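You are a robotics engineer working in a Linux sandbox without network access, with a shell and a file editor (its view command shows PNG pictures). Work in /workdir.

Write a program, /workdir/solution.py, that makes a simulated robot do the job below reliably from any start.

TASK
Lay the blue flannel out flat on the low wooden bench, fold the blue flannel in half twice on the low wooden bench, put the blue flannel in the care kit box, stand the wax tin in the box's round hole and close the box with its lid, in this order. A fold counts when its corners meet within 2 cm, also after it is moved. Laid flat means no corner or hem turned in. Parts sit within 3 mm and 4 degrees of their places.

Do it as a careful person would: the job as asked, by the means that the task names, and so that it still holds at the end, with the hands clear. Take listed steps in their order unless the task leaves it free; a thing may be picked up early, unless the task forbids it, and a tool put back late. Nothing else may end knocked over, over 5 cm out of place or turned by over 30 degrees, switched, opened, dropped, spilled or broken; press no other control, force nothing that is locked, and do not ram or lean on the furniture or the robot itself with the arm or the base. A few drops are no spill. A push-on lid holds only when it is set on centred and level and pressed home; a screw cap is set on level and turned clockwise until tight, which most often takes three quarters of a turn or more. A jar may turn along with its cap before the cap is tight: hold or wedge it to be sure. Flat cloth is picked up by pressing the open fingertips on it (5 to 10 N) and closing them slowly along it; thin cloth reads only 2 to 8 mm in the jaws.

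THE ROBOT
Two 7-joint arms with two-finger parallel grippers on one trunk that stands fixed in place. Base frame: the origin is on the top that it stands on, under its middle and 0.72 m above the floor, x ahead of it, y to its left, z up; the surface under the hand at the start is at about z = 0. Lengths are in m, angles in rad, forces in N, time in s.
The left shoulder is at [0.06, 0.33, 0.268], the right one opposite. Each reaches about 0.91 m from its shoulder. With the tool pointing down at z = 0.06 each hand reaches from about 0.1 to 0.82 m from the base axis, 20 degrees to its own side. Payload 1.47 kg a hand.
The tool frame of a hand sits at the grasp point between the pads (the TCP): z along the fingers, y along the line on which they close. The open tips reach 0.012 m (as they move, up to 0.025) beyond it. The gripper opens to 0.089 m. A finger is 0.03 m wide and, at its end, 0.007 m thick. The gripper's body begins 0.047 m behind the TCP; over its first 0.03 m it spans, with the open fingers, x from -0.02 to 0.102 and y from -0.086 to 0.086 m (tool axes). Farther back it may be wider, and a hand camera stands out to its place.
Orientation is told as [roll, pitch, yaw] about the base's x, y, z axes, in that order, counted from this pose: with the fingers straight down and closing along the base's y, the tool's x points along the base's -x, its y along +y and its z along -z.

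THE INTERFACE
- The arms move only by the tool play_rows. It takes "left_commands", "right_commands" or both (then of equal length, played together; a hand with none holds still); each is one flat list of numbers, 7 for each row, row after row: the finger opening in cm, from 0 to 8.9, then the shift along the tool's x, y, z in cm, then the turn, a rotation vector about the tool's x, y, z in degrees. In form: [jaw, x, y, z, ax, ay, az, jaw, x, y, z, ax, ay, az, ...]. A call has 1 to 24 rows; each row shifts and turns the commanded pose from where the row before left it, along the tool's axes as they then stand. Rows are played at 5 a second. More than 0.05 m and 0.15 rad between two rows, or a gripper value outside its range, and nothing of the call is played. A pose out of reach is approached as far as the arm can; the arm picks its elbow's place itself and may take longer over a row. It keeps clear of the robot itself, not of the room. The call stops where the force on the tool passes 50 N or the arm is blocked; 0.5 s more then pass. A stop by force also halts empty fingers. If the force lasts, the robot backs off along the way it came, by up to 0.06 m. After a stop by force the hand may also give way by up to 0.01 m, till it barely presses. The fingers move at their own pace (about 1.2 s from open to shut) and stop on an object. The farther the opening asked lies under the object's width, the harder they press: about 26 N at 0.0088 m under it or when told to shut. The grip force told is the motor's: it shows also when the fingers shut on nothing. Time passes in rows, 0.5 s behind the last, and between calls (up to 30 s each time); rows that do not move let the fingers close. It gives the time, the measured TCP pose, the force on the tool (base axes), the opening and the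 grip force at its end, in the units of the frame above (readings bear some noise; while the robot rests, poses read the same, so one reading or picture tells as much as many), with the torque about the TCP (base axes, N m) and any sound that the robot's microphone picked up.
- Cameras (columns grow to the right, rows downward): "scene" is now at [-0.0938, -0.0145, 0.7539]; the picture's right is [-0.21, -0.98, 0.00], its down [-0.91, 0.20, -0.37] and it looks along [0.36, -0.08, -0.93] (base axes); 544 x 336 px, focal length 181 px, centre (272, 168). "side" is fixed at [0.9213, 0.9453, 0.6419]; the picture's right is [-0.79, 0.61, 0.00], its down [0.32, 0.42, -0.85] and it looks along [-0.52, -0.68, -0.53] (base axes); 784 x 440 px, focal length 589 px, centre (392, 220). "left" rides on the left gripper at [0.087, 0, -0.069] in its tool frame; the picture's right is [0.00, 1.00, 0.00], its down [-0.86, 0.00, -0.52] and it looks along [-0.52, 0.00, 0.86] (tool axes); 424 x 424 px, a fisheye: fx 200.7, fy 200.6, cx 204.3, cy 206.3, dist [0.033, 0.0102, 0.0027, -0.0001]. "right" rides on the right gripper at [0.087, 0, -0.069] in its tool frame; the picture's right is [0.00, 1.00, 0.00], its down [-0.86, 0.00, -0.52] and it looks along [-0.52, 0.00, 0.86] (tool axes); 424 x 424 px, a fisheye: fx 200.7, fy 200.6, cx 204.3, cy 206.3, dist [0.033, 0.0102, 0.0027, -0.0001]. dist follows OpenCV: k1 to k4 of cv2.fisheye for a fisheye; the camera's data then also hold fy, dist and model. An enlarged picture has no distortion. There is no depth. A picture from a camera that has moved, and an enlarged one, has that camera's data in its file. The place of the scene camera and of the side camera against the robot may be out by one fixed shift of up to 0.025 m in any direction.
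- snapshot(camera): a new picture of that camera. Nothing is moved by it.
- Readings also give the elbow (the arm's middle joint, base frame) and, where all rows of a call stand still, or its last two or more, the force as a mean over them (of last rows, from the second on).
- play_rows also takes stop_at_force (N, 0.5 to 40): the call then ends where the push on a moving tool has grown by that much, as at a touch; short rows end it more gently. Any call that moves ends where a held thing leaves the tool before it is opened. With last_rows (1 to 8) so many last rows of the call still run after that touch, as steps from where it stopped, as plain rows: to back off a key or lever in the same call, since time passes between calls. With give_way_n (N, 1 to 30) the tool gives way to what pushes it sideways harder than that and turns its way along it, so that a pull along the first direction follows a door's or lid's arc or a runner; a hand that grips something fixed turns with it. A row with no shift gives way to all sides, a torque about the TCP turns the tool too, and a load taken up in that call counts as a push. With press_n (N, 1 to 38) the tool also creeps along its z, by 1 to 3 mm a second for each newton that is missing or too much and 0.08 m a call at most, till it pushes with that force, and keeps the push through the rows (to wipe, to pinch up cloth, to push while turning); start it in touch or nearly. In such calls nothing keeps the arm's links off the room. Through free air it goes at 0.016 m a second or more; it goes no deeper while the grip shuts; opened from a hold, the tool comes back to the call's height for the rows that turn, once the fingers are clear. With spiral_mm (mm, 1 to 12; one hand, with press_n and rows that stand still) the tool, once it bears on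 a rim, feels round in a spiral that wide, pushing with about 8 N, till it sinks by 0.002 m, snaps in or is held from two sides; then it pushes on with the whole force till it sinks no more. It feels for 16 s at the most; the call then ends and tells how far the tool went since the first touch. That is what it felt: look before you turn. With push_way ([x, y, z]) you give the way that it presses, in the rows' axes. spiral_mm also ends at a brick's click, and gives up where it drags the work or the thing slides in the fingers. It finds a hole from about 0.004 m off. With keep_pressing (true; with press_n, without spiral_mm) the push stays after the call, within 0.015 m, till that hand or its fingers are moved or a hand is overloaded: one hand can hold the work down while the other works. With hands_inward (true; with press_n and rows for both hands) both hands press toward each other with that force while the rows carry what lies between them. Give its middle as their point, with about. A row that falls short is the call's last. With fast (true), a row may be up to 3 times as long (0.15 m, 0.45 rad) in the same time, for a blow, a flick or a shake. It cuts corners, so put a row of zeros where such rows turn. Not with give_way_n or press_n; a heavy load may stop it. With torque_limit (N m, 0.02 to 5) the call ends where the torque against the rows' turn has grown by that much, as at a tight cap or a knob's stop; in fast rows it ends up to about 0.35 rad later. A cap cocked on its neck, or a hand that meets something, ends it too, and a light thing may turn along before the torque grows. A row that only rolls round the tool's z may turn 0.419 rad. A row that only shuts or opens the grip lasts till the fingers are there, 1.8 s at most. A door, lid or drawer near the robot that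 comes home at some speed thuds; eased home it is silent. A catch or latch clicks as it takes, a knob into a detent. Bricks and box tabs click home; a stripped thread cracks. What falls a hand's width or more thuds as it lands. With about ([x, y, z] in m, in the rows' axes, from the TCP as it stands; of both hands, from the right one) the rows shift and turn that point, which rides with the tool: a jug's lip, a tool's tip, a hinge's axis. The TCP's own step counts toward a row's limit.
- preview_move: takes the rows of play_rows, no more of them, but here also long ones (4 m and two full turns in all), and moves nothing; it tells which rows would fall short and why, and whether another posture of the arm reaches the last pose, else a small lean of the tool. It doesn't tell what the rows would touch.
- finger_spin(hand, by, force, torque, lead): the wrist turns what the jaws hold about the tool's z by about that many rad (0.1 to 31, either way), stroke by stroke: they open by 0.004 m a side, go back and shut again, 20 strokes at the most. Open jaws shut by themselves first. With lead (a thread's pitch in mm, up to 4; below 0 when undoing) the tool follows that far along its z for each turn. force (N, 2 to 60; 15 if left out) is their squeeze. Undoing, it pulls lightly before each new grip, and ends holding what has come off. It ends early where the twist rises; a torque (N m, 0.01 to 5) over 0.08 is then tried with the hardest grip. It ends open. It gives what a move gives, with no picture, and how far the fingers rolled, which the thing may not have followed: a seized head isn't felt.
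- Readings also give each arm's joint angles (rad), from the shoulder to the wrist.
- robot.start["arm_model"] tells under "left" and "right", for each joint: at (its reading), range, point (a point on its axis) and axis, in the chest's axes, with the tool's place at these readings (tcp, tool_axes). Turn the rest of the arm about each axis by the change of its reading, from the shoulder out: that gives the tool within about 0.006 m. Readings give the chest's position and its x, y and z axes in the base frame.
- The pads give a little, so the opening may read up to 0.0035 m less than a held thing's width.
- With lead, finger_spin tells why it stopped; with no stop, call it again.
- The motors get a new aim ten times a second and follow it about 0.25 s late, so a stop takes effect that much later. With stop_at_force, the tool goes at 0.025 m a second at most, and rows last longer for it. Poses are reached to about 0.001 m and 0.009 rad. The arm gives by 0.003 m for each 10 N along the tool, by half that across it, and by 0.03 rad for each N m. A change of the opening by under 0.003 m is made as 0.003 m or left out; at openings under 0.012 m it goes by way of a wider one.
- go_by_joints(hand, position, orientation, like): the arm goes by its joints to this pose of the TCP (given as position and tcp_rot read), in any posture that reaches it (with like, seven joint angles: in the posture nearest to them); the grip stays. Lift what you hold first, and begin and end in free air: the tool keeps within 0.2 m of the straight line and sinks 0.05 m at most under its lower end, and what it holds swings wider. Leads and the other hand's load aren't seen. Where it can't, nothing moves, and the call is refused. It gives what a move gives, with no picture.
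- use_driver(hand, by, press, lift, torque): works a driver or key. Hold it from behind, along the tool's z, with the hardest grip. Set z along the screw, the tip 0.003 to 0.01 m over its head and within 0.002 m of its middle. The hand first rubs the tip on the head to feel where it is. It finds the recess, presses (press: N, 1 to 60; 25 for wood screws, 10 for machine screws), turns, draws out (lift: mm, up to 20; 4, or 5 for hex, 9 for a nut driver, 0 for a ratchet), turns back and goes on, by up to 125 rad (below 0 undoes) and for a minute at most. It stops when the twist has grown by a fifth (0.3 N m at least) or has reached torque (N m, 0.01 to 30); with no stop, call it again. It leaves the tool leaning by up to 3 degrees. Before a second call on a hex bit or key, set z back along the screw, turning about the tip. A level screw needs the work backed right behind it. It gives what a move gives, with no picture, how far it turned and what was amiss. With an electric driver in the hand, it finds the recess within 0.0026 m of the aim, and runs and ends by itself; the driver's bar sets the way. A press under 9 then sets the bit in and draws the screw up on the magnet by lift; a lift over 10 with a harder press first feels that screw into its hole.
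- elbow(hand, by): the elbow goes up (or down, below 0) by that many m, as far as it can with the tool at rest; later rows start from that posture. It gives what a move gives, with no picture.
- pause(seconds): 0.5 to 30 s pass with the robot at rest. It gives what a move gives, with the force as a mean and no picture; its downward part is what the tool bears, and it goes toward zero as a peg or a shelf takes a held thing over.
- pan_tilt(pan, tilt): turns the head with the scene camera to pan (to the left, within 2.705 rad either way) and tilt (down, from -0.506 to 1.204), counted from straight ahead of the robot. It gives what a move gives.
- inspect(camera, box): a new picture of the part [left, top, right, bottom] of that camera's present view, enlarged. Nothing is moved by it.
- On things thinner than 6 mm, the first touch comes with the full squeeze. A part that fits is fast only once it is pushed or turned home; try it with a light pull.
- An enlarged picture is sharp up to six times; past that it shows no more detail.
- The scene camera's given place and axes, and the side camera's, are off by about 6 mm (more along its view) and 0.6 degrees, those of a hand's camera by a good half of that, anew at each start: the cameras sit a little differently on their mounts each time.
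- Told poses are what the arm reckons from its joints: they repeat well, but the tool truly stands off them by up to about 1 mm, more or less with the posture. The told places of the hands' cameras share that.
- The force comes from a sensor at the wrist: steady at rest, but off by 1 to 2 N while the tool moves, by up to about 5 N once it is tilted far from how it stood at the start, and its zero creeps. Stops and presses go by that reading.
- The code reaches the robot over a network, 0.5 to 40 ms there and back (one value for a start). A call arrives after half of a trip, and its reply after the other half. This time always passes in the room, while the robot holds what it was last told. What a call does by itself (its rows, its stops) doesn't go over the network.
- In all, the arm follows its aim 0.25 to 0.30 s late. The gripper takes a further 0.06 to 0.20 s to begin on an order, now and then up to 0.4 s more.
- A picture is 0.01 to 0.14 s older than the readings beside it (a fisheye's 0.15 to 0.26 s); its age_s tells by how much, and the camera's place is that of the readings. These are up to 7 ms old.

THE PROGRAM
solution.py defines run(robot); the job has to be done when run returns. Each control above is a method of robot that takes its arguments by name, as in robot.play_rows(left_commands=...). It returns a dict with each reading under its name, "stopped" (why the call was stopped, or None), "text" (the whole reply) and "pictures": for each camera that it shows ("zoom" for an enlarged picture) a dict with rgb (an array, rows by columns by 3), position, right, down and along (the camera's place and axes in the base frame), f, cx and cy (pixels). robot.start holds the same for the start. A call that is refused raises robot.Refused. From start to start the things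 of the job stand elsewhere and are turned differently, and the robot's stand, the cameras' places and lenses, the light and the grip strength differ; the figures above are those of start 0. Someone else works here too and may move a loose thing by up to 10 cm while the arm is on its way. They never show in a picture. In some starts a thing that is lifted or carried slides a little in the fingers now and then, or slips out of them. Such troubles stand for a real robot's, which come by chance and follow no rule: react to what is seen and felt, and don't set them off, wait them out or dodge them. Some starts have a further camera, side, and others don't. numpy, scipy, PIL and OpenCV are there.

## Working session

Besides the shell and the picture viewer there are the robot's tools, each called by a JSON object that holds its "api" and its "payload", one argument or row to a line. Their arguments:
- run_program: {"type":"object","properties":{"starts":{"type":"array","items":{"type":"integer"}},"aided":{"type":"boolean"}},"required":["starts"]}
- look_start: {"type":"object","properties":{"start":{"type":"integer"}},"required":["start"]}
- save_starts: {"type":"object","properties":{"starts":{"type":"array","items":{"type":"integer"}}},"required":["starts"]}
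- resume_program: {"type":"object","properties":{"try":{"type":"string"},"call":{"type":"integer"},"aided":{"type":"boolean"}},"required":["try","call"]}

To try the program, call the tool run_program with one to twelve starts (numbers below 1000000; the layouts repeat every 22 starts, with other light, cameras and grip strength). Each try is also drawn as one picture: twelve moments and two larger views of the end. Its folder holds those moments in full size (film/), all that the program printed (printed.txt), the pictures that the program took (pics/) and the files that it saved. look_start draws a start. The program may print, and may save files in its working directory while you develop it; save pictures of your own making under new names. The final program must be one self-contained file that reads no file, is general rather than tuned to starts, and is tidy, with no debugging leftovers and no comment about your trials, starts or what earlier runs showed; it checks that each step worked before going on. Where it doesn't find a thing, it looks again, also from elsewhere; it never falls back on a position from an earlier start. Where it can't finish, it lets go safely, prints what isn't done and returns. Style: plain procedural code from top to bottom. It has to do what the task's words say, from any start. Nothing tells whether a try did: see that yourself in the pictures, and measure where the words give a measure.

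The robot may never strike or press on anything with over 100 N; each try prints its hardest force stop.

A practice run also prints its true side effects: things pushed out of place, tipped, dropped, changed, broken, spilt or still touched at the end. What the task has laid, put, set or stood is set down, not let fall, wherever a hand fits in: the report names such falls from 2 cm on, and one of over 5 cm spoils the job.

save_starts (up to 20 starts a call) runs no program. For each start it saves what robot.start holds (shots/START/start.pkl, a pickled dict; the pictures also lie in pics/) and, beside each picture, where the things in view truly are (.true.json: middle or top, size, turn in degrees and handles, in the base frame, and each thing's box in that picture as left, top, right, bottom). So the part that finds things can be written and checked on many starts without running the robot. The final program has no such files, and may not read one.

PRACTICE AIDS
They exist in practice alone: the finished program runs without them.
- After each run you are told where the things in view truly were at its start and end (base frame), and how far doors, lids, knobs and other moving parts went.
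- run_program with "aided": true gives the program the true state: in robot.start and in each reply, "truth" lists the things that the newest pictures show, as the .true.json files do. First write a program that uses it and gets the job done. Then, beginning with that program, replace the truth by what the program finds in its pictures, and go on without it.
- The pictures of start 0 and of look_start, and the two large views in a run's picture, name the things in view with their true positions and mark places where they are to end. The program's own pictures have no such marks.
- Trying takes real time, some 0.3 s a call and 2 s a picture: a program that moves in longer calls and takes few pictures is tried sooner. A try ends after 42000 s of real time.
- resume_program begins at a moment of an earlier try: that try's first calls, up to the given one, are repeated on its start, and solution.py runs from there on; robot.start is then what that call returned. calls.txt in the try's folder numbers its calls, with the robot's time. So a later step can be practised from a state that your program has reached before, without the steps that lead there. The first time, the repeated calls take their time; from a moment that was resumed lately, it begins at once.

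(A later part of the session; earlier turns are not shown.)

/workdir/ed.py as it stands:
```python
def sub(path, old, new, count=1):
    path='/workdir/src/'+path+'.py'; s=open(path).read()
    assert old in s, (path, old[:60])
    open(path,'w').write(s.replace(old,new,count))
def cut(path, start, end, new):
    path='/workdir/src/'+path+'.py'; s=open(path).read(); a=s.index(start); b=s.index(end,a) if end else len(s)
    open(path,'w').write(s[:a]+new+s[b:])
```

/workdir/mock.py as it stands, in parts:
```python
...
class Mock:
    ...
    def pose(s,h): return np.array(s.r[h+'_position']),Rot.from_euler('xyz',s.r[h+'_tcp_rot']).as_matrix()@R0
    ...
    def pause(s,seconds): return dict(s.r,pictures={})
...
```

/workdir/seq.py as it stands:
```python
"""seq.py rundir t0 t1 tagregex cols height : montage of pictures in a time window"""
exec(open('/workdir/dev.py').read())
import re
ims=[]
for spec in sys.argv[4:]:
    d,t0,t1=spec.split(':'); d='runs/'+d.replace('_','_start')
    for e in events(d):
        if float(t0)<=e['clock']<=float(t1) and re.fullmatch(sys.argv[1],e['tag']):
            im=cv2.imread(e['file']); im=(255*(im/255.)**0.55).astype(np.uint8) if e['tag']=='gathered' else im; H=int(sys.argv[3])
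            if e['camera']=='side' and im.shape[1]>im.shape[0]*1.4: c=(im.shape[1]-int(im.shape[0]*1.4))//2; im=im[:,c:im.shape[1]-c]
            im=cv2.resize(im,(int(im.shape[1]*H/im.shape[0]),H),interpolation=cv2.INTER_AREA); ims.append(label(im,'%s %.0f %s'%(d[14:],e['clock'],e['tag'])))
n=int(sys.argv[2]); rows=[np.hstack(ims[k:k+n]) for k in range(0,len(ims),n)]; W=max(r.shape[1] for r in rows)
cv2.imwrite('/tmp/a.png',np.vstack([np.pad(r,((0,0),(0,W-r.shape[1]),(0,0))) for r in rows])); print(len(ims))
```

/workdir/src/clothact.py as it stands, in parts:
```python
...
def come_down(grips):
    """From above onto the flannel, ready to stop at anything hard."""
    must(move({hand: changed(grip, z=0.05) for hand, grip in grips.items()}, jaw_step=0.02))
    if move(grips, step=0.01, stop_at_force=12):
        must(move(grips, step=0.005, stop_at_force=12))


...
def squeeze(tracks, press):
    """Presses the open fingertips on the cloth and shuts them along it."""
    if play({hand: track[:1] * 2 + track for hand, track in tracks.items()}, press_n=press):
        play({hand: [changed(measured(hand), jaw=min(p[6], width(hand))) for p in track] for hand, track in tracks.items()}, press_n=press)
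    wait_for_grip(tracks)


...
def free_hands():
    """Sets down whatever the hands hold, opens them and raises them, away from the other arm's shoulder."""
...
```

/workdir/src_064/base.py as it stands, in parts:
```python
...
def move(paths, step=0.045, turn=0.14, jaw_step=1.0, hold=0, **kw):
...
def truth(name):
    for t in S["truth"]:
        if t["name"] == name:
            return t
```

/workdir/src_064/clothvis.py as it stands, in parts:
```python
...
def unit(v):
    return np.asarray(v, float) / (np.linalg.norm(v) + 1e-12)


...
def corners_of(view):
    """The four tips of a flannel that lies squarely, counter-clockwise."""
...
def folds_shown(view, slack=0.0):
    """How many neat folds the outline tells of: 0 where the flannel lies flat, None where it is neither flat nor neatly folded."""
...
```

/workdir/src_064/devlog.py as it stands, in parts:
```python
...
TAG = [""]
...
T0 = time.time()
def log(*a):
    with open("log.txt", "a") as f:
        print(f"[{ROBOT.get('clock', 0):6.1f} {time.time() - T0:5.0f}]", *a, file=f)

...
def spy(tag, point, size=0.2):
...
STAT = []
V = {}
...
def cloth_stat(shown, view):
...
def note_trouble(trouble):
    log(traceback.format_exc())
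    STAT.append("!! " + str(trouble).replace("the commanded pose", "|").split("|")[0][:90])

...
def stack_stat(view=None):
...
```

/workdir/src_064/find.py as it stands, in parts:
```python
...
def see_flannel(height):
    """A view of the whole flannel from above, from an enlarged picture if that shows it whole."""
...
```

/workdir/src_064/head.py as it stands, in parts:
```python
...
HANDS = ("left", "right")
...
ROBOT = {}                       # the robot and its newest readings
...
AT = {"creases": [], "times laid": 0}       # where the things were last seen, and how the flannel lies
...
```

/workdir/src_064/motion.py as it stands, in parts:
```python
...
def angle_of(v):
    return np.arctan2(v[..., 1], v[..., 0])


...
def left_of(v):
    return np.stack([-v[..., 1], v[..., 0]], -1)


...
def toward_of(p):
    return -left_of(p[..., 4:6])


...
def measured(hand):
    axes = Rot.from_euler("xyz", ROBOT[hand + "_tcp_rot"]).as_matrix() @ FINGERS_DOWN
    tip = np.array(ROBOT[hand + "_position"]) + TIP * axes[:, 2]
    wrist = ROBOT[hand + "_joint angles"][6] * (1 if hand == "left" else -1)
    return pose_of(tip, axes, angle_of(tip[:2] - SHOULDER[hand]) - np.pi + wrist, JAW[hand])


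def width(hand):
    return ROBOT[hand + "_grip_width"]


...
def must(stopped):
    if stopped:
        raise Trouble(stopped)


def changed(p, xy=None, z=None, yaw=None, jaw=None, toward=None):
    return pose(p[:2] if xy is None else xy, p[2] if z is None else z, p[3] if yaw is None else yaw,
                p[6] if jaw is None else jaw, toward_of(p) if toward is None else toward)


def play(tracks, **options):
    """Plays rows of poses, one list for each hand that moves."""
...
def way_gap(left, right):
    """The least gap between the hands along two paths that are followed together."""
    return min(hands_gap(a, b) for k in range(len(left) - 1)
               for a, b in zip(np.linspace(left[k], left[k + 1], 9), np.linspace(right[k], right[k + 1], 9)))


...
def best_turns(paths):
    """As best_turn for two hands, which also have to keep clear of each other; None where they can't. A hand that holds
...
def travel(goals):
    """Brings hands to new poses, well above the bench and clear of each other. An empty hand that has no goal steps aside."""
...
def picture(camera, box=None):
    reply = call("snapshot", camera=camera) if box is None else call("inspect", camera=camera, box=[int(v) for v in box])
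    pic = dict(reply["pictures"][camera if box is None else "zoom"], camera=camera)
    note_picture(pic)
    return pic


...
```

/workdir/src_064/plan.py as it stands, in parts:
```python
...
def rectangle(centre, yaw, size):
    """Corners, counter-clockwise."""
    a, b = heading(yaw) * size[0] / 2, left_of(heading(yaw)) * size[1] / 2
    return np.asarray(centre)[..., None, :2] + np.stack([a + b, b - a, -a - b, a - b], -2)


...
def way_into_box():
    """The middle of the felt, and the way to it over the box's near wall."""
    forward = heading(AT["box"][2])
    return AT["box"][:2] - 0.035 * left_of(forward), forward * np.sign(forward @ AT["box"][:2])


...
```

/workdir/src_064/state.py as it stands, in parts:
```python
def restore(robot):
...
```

```bash
cd /workdir && cat > src/l9.py <<'EOF'

def note_flap(tag, point, size=0.07):
    for hand in HANDS[:1 + (tag in ("taken", "lifted"))]:
        TAG[0] = "flap " + tag; picture(hand, (120, 170, 300, 350))
    t = truth("blue flannel")
    oc = np.array(t["own_corners"]); q = 1000 * (oc[:, :2] - V["origin"])
    STAT.append("\n    %s w%.1f/%.1f top%.0f " % (tag, 1000 * width("left"), 1000 * width("right"), 1000 * t["top_z"]) + " ".join("%d(%.0f %.0f z%.0f)" % (k, -q[k] @ AT["creases"][1], -q[k] @ AT["creases"][0], 1000 * oc[k, 2]) for k in range(4)))
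    if size: spy("flap side " + tag, point, size)


def fold_over(view):
    corners, out = corners_of(view), left_of(AT["creases"][0])
    out = out * np.sign(out @ way_into_box()[1])
    near, far = (sorted(corners[k], key=lambda c: -c @ left_of(out)) for k in np.argsort(corners @ out).reshape(2, 2))
    out = unit(sum(far) - sum(near))
    bite, paths = V["bite"], {}
    for hand, sign, start, end in zip(HANDS, (1, -1), far, near):
        side = sign * left_of(out)
        edge, goal = start - V["inset"] * side, end - V["inset"] * side + V["short"] * out
        grip = pose(edge + (0.007 - bite) / 2 * out, 0.008, angle_of(-side), bite + 0.007, V["step"] / (bite + 0.014) * out)
        held = edge - (bite - 0.002) * out
        paths[hand] = [grip] + [pose(held + share * (goal - held), z, grip[3] - 0.3 * share**2 * (hand == "left"), 0, V["lean"] * side - tip * V["tip"] * out * (hand == "right"))
                                for share, z, tip in ((0.03, 0.035, 0), (0.3, 0.095, 0), (0.6, 0.1, 0.3), (0.87, 0.055, 0.8), (0.99, 0.025, 1), (1, V["low"], 1))]
    log("over", paths, way_gap(paths["left"], paths["right"]))
    paths = best_turns(paths)
    V["origin"] = near[int(near[0] @ AT["creases"][0] > near[1] @ AT["creases"][0])]
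    AT["creases"] = [AT["creases"][0], out]
    travel({hand: changed(path[0], z=0.1) for hand, path in paths.items()})
    grips = {hand: path[0] for hand, path in paths.items()}
    come_down(grips)
    free = {hand: np.array(ROBOT[hand + "_torque"]) for hand in grips}
    play({hand: [grip] * 4 for hand, grip in grips.items()}, press_n=V["press"])
    for hand in HANDS:
        twist = (ROBOT[hand + "_torque"] - free[hand])[:2]
        STAT.append("%s z%.1f out%.2f side%.2f" % (hand[0], 1000 * measured(hand)[2], -twist @ left_of(out), twist @ out))
    note_flap("pressed", np.r_[sum(far) / 2, 0.02], 0)
    jaws = np.r_[np.arange(bite + 0.007, 0.0125, -0.004), 0, 0]
    squeeze({hand: [changed(grip, xy=grip[:2] - out * (grip[6] - max(jaw, 0.005)) / 2, z=measured(hand)[2], jaw=jaw, toward=V["step"] / (max(jaw, 0.013) + 0.007) * out) for jaw in jaws]
             for hand, grip in grips.items()}, V["press"])
    note_flap("taken", np.r_[sum(far) / 2, 0.02], 0.1)
    must(move({hand: path[1] for hand, path in paths.items()}, step=0.02))
    note_flap("lifted", np.r_[sum(far) / 2, 0.02], 0.1)
    must(move({hand: path[2:4] for hand, path in paths.items()}, step=0.02))
    note_flap("over", np.r_[view["centre"], 0.04], 0.17)
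    must(move({hand: path[4:] for hand, path in paths.items()}, step=0.015))
    note_flap("down", np.r_[(sum(near) / 2 + view["centre"]) / 2, 0.01], 0.12)
    AT["flannel"] = (sum(near) / 2 + view["centre"]) / 2
    return paths, out, near


def run(robot):
    restore(robot)
    V.update({"steps": 1, "jam": 0.02, "box": 0.015, "bite": 0.030, "inset": 0.007, "lean": 0.03, "short": 0.008, "tip": 0.0, "low": 0.011, "press": 8, "step": 0.0018})
    V.update(XVAR)
    try:
        view = see_flannel(0.33)
        paths, out, near = fold_over(view)
        opened = {hand: changed(measured(hand), jaw=0.02, xy=measured(hand)[:2] + 0.004 * out) for hand in HANDS}
        must(move(opened, rest=3))
        note_flap("opened", np.r_[sum(near) / 2, 0.01], 0.09)
        must(move({hand: changed(p, z=0.04) for hand, p in opened.items()}, step=0.01))
        note_flap("left", np.r_[sum(near) / 2, 0.01], 0.09)
        must(move({hand: changed(measured(hand), z=0.1, toward=toward_of(paths[hand][1])) for hand in HANDS}))
        if type(robot).__name__ == "Mock": robot.cloth = rectangle(AT["flannel"], angle_of(AT["creases"][0]), (0.148, 0.148))
        view = see_flannel(0.26); cloth_stat(folds_shown(view), view); stack_stat(view)
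        spy("flap side away", np.r_[AT["flannel"], 0.01], 0.12)
    except (Trouble, Undone) as e:
        note_trouble(e); free_hands()
    log("STAT", *STAT)
    print(*STAT, "real", round(time.time() - T0))
EOF
python3 build.py l9 && cat mock.py | head -70 && python3 mock.py 13 2>&1 | tail -5; nproc
```

```text
"""Kinematic stand-in for the robot with a crude renderer: lets all code paths run and checks row limits."""
import sys,pickle,numpy as np,glob,json,os,cv2
from scipy.spatial.transform import Rotation as Rot
R0=np.diag([-1.,1,-1])
rng=np.random.default_rng(0)
TEX=1+0.12*cv2.GaussianBlur(rng.normal(size=(1600,1600)),(0,0),2)*5
def H(a): return np.array([np.cos(a),np.sin(a)])
def rect(c,yaw,a,b): u,v=H(yaw)*a/2,H(yaw+np.pi/2)*b/2; return np.array([u+v,v-u,-u-v,u-v])+c[:2]
class Mock:
    class Refused(Exception): pass
    def __init__(s,i):
        s.start=pickle.load(open(f'/workdir/shots/{i}/start.pkl','rb')); th={}
        for f in glob.glob(f'/workdir/shots/{i}/pics/*.true.json'):
            for t in json.load(open(f))['things']: th[t['name']]=t
        s.r={k:v for k,v in s.start.items() if k!='pictures'}
        s.box=np.r_[np.array(th['care kit box inside']['top'][:2])+[-.0248,.0248],np.pi/4,0]
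        s.lid=np.r_[th['maple box lid']['centre'][:2],np.radians(th['maple box lid']['yaw']),0]; s.tin=np.r_[th['red wax tin']['centre'][:2],0,0]
        oc=np.array(th['blue flannel']['own_corners'])[:,:2]; d=oc[2]-oc[3]; n=np.array([d[1],-d[0]])/np.linalg.norm(d)*0.13
        s.cloth=np.array([oc[3]+n,oc[2]+n,oc[2],oc[3]]); s.own=None; s.held=None; s.cam=s.start['pictures']['left']; s.tell(); s.start['truth']=s.r['truth']; s.start['pictures']={}
    def tell(s):
        oc=np.c_[s.cloth if s.own is None else s.own,[0]*4]
        s.r['truth']=[dict(name='blue flannel',own_corners=oc.tolist(),centre=[*s.cloth.mean(0),0],top_z=.01,lies_open=.99)]+[dict(name=n,centre=[*p[:2],p[3]],yaw=np.degrees(p[2]),tilt=0) for n,p in(('care kit box',s.box),('maple box lid',s.lid),('red wax tin',s.tin))]
    def pose(s,h): return np.array(s.r[h+'_position']),Rot.from_euler('xyz',s.r[h+'_tcp_rot']).as_matrix()@R0
    def play_rows(s,fast=False,**k):
        s.r['stopped']=None
        for h in('left','right'):
            if h+'_commands' not in k: continue
            rows=np.array(k[h+'_commands']).reshape(-1,7); assert len(rows)<=24
            p,R=s.pose(h); q=list(s.r[h+'_joint angles']); sh=np.array([.06,.33 if h=='left' else -.33]); q[2]=0
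            for r in rows:
                m=3 if fast else 1
                assert np.linalg.norm(r[1:4])<=5*m and np.radians(np.linalg.norm(r[4:]))<=.15*m and 0<=r[0]<=8.9,r
                a0=np.arctan2(*(p[:2]-sh)[::-1]); dp=R@r[1:4]/100; p=p+dp;R=R@Rot.from_rotvec(r[4:],degrees=True).as_matrix()
                q[6]+=(-np.radians(r[6])-(np.arctan2(*(p[:2]-sh)[::-1])-a0))*(1 if h=='left' else -1)
                w=p-0.0*R[:,2]-0.3*R[:,2]; d=np.linalg.norm([np.linalg.norm(w[:2]-sh)-0.076,w[2]-0.321])
                if d>0.655 or abs(q[6])>3.05: print('  !! out of range',h,p.round(3),round(d,3),round(q[6],2))
                if h=='left':
                    if s.held is not None: s.held+=[dp[0],dp[1],-np.radians(r[6]),dp[2]]
                    if r[0]>0.1: s.held=None
                    elif s.held is None:
                        for t in(s.tin,s.lid):
                            if np.linalg.norm(t[:2]-p[:2])<.01 and p[2]<t[3]+.05: s.held=t
            if k.get('stop_at_force') in (3,4) and h=='left':
                dz=(0.053 if s.held is s.lid else 0.018 if s.held is s.tin else 0.048 if s.lid[3]>0.02 else 0.037)+0.025-p[2]; p=p+[0,0,dz]
                if s.held is not None: s.held[3]+=dz
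            if k.get('press_n') and p[2]<0.04: p[2]=0.0263
            s.r[h+'_position']=list(p);s.r[h+'_tcp_rot']=list(Rot.from_matrix(R@R0).as_euler('xyz'));s.r[h+'_joint angles']=q
            s.r[h+'_grip_width']=max(rows[-1,0]/100,.004 if (k.get('press_n') or 9)>6 else .0025) if s.held is None or h=='right' else (.051 if s.held is s.tin else .02);s.r[h+'_grasp_force']=25
        s.r['clock']+=len(rows)*.2+.5
        return dict(s.r,pictures={})
    def go_by_joints(s,hand,position,orientation,like):
        p0,R0_=s.pose(hand); s.r['stopped']=None; s.r[hand+'_joint angles']=list(like); s.r[hand+'_position']=list(position); s.r[hand+'_tcp_rot']=list(orientation); s.r['clock']+=1.5
        p,R=s.pose(hand); sh=np.array([.06,.33 if hand=='left' else -.33]); w=p-0.3*R[:,2]; d=np.linalg.norm([np.linalg.norm(w[:2]-sh)-0.076,w[2]-0.321])
        if d>0.655 or abs(like[6])>3.05: print('  !! joints out of range',hand,p.round(3),round(d,3),round(like[6],2))
        if hand=='left' and s.held is not None: s.held+=[*(p-p0)[:2],np.arctan2(R[1,0],R[0,0])-np.arctan2(R0_[1,0],R0_[0,0]),(p-p0)[2]]
        return dict(s.r,pictures={})
    def pause(s,seconds): return dict(s.r,pictures={})
    def camera(s,h):
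        p,R=s.pose(h); al=np.array([-.52,0,.854]); return dict(s.cam,position=p+R@[.087,0,-.069],right=R[:,1],along=R@al,down=R@np.cross(al,[0,1,0]))
    def render(s,c):
        eye,d=s.g['rays'](c,np.stack(np.meshgrid(np.arange(424.),np.arange(424.)),-1),np.zeros(6)); d[...,2]=np.minimum(d[...,2],-1e-3)
        at=lambda z:(eye+d*((z-eye[2])/d[...,2:]))[...,:2]
        def loc(p,z): q=at(z+p[3])-p[:2]; return q@H(p[2]),q@H(p[2]+np.pi/2)
        ij=((at(0)+.5)*1000).astype(int)%1600; im=TEX[ij[...,0],ij[...,1]][...,None]*np.array([160,120,90.])
        u,v=loc(s.box,.005); ins=(abs(u)<.106)&(abs(v)<.141); im[ins]=(65,80,65); im[ins&(v>.065)]=(130,75,55)
        u,v=loc(s.box,.015); im[(abs(u)<.106)&(abs(v-.103)<.038)&(np.hypot(u,v-.1)>.027)]=(225,185,115)
        q=at(.002); e=np.roll(s.cloth,-1,0)-s.cloth; cr=np.array([e[k,0]*(q[...,1]-s.cloth[k,1])-e[k,1]*(q[...,0]-s.cloth[k,0]) for k in range(4)])
        im[(cr>0).all(0)|(cr<0).all(0)]=(70,120,190)
        for z in np.linspace(0.005,.044,12):
            u,v=loc(s.box,z); o=np.maximum(abs(u)-.106,abs(v)-.141); im[(o<0)&(o>-.006)]=(130,75,55)
    over w4.0/4.0 top10 0(-296 -148 z0) 1(-296 -0 z0) 2(0 -0 z0) 3(-0 -148 z0) 
    down w4.0/4.0 top10 0(-296 -148 z0) 1(-296 -0 z0) 2(0 -0 z0) 3(-0 -148 z0) 
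    opened w20.0/20.0 top10 0(-296 -148 z0) 1(-296 -0 z0) 2(0 -0 z0) 3(-0 -148 z0) 
    left w20.0/20.0 top10 0(-296 -148 z0) 1(-296 -0 z0) 2(0 -0 z0) 3(-0 -148 z0) 
 26s s2 a0.25 [148 148 148 148] o0.99 z10: L147 0(-74 -74 z0) 1(-74 74 z0) 2(74 74 z0) 3(74 -74 z0)
2
```

{"api": "resume_program", "payload": {
  "try": "048_start13",
  "call": 145,
  "aided": true
}}

```text
start 13: the program ran to its end; ended at 243 s after 39 calls; force stops 0; side effects: none; picture: runs/066_start13/film.png
truly, at the start (base frame, m): blue flannel middle [0.359, 0.099, 0.017], its own corners [[0.329, 0.005, 0.008], [0.42, 0.082, 0.002], [0.388, 0.195, 0.003], [0.251, 0.062, 0.002]], 28% lying open; low wooden bench top [0.297, 0.17, 0.0], turned 45.0 degrees; care kit box inside top [0.711, 0.23, 0.005], turned 45.0 degrees; red wax tin middle [0.126, -0.011, 0.016], turned 74.0 degrees; maple box lid middle [0.22, -0.223, 0.018], turned 43.0 degrees
truly, at the end (base frame, m): blue flannel middle [0.332, 0.038, 0.005], its own corners [[0.235, 0.056, 0.001], [0.396, 0.048, 0.022], [0.224, 0.049, 0.013], [0.235, 0.058, 0.002]], 27% lying open; low wooden bench top [0.297, 0.17, 0.0], turned 45.0 degrees; care kit box inside top [0.711, 0.23, 0.005], turned 45.0 degrees; red wax tin middle [0.126, -0.011, 0.016], turned 74.0 degrees; maple box lid middle [0.22, -0.223, 0.018], turned 43.0 degrees
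l z0.6 out-0.19 side0.04 r z0.5 out-0.12 side0.10 
    pressed w37.2/36.4 top11 0(0 0 z1) 1(-295 -3 z1) 2(-297 2 z2) 3(-2 1 z2) l3.2/r2.3 
    taken w3.2/2.3 top15 0(-4 -1 z1) 1(-279 -8 z1) 2(-274 2 z13) 3(-7 -0 z3) 
    lifted w2.0/2.0 top44 0(-4 -1 z1) 1(-296 -9 z1) 2(-261 6 z42) 3(-7 -0 z3) 
    over w2.0/2.0 top114 0(-4 -1 z1) 1(-198 -104 z1) 2(-113 2 z111) 3(-7 -0 z3) 
    down w2.0/2.0 top25 0(-5 -1 z1) 1(-133 -101 z22) 2(-10 1 z22) 3(-7 1 z2) 
    opened w20.0/20.0 top23 0(-5 -1 z1) 1(-134 -101 z22) 2(-6 0 z22) 3(-7 -0 z2) 
    left w20.0/20.0 top24 0(-5 -1 z1) 1(-130 -102 z22) 2(8 -0 z13) 3(-6 0 z2) 
 243s s2 a0.28 [ 2 18] o0.27 z24: L162 0(28 25 z1) 1(-97 -76 z22) 2(41 25 z13) 3(27 26 z2) real 549
```

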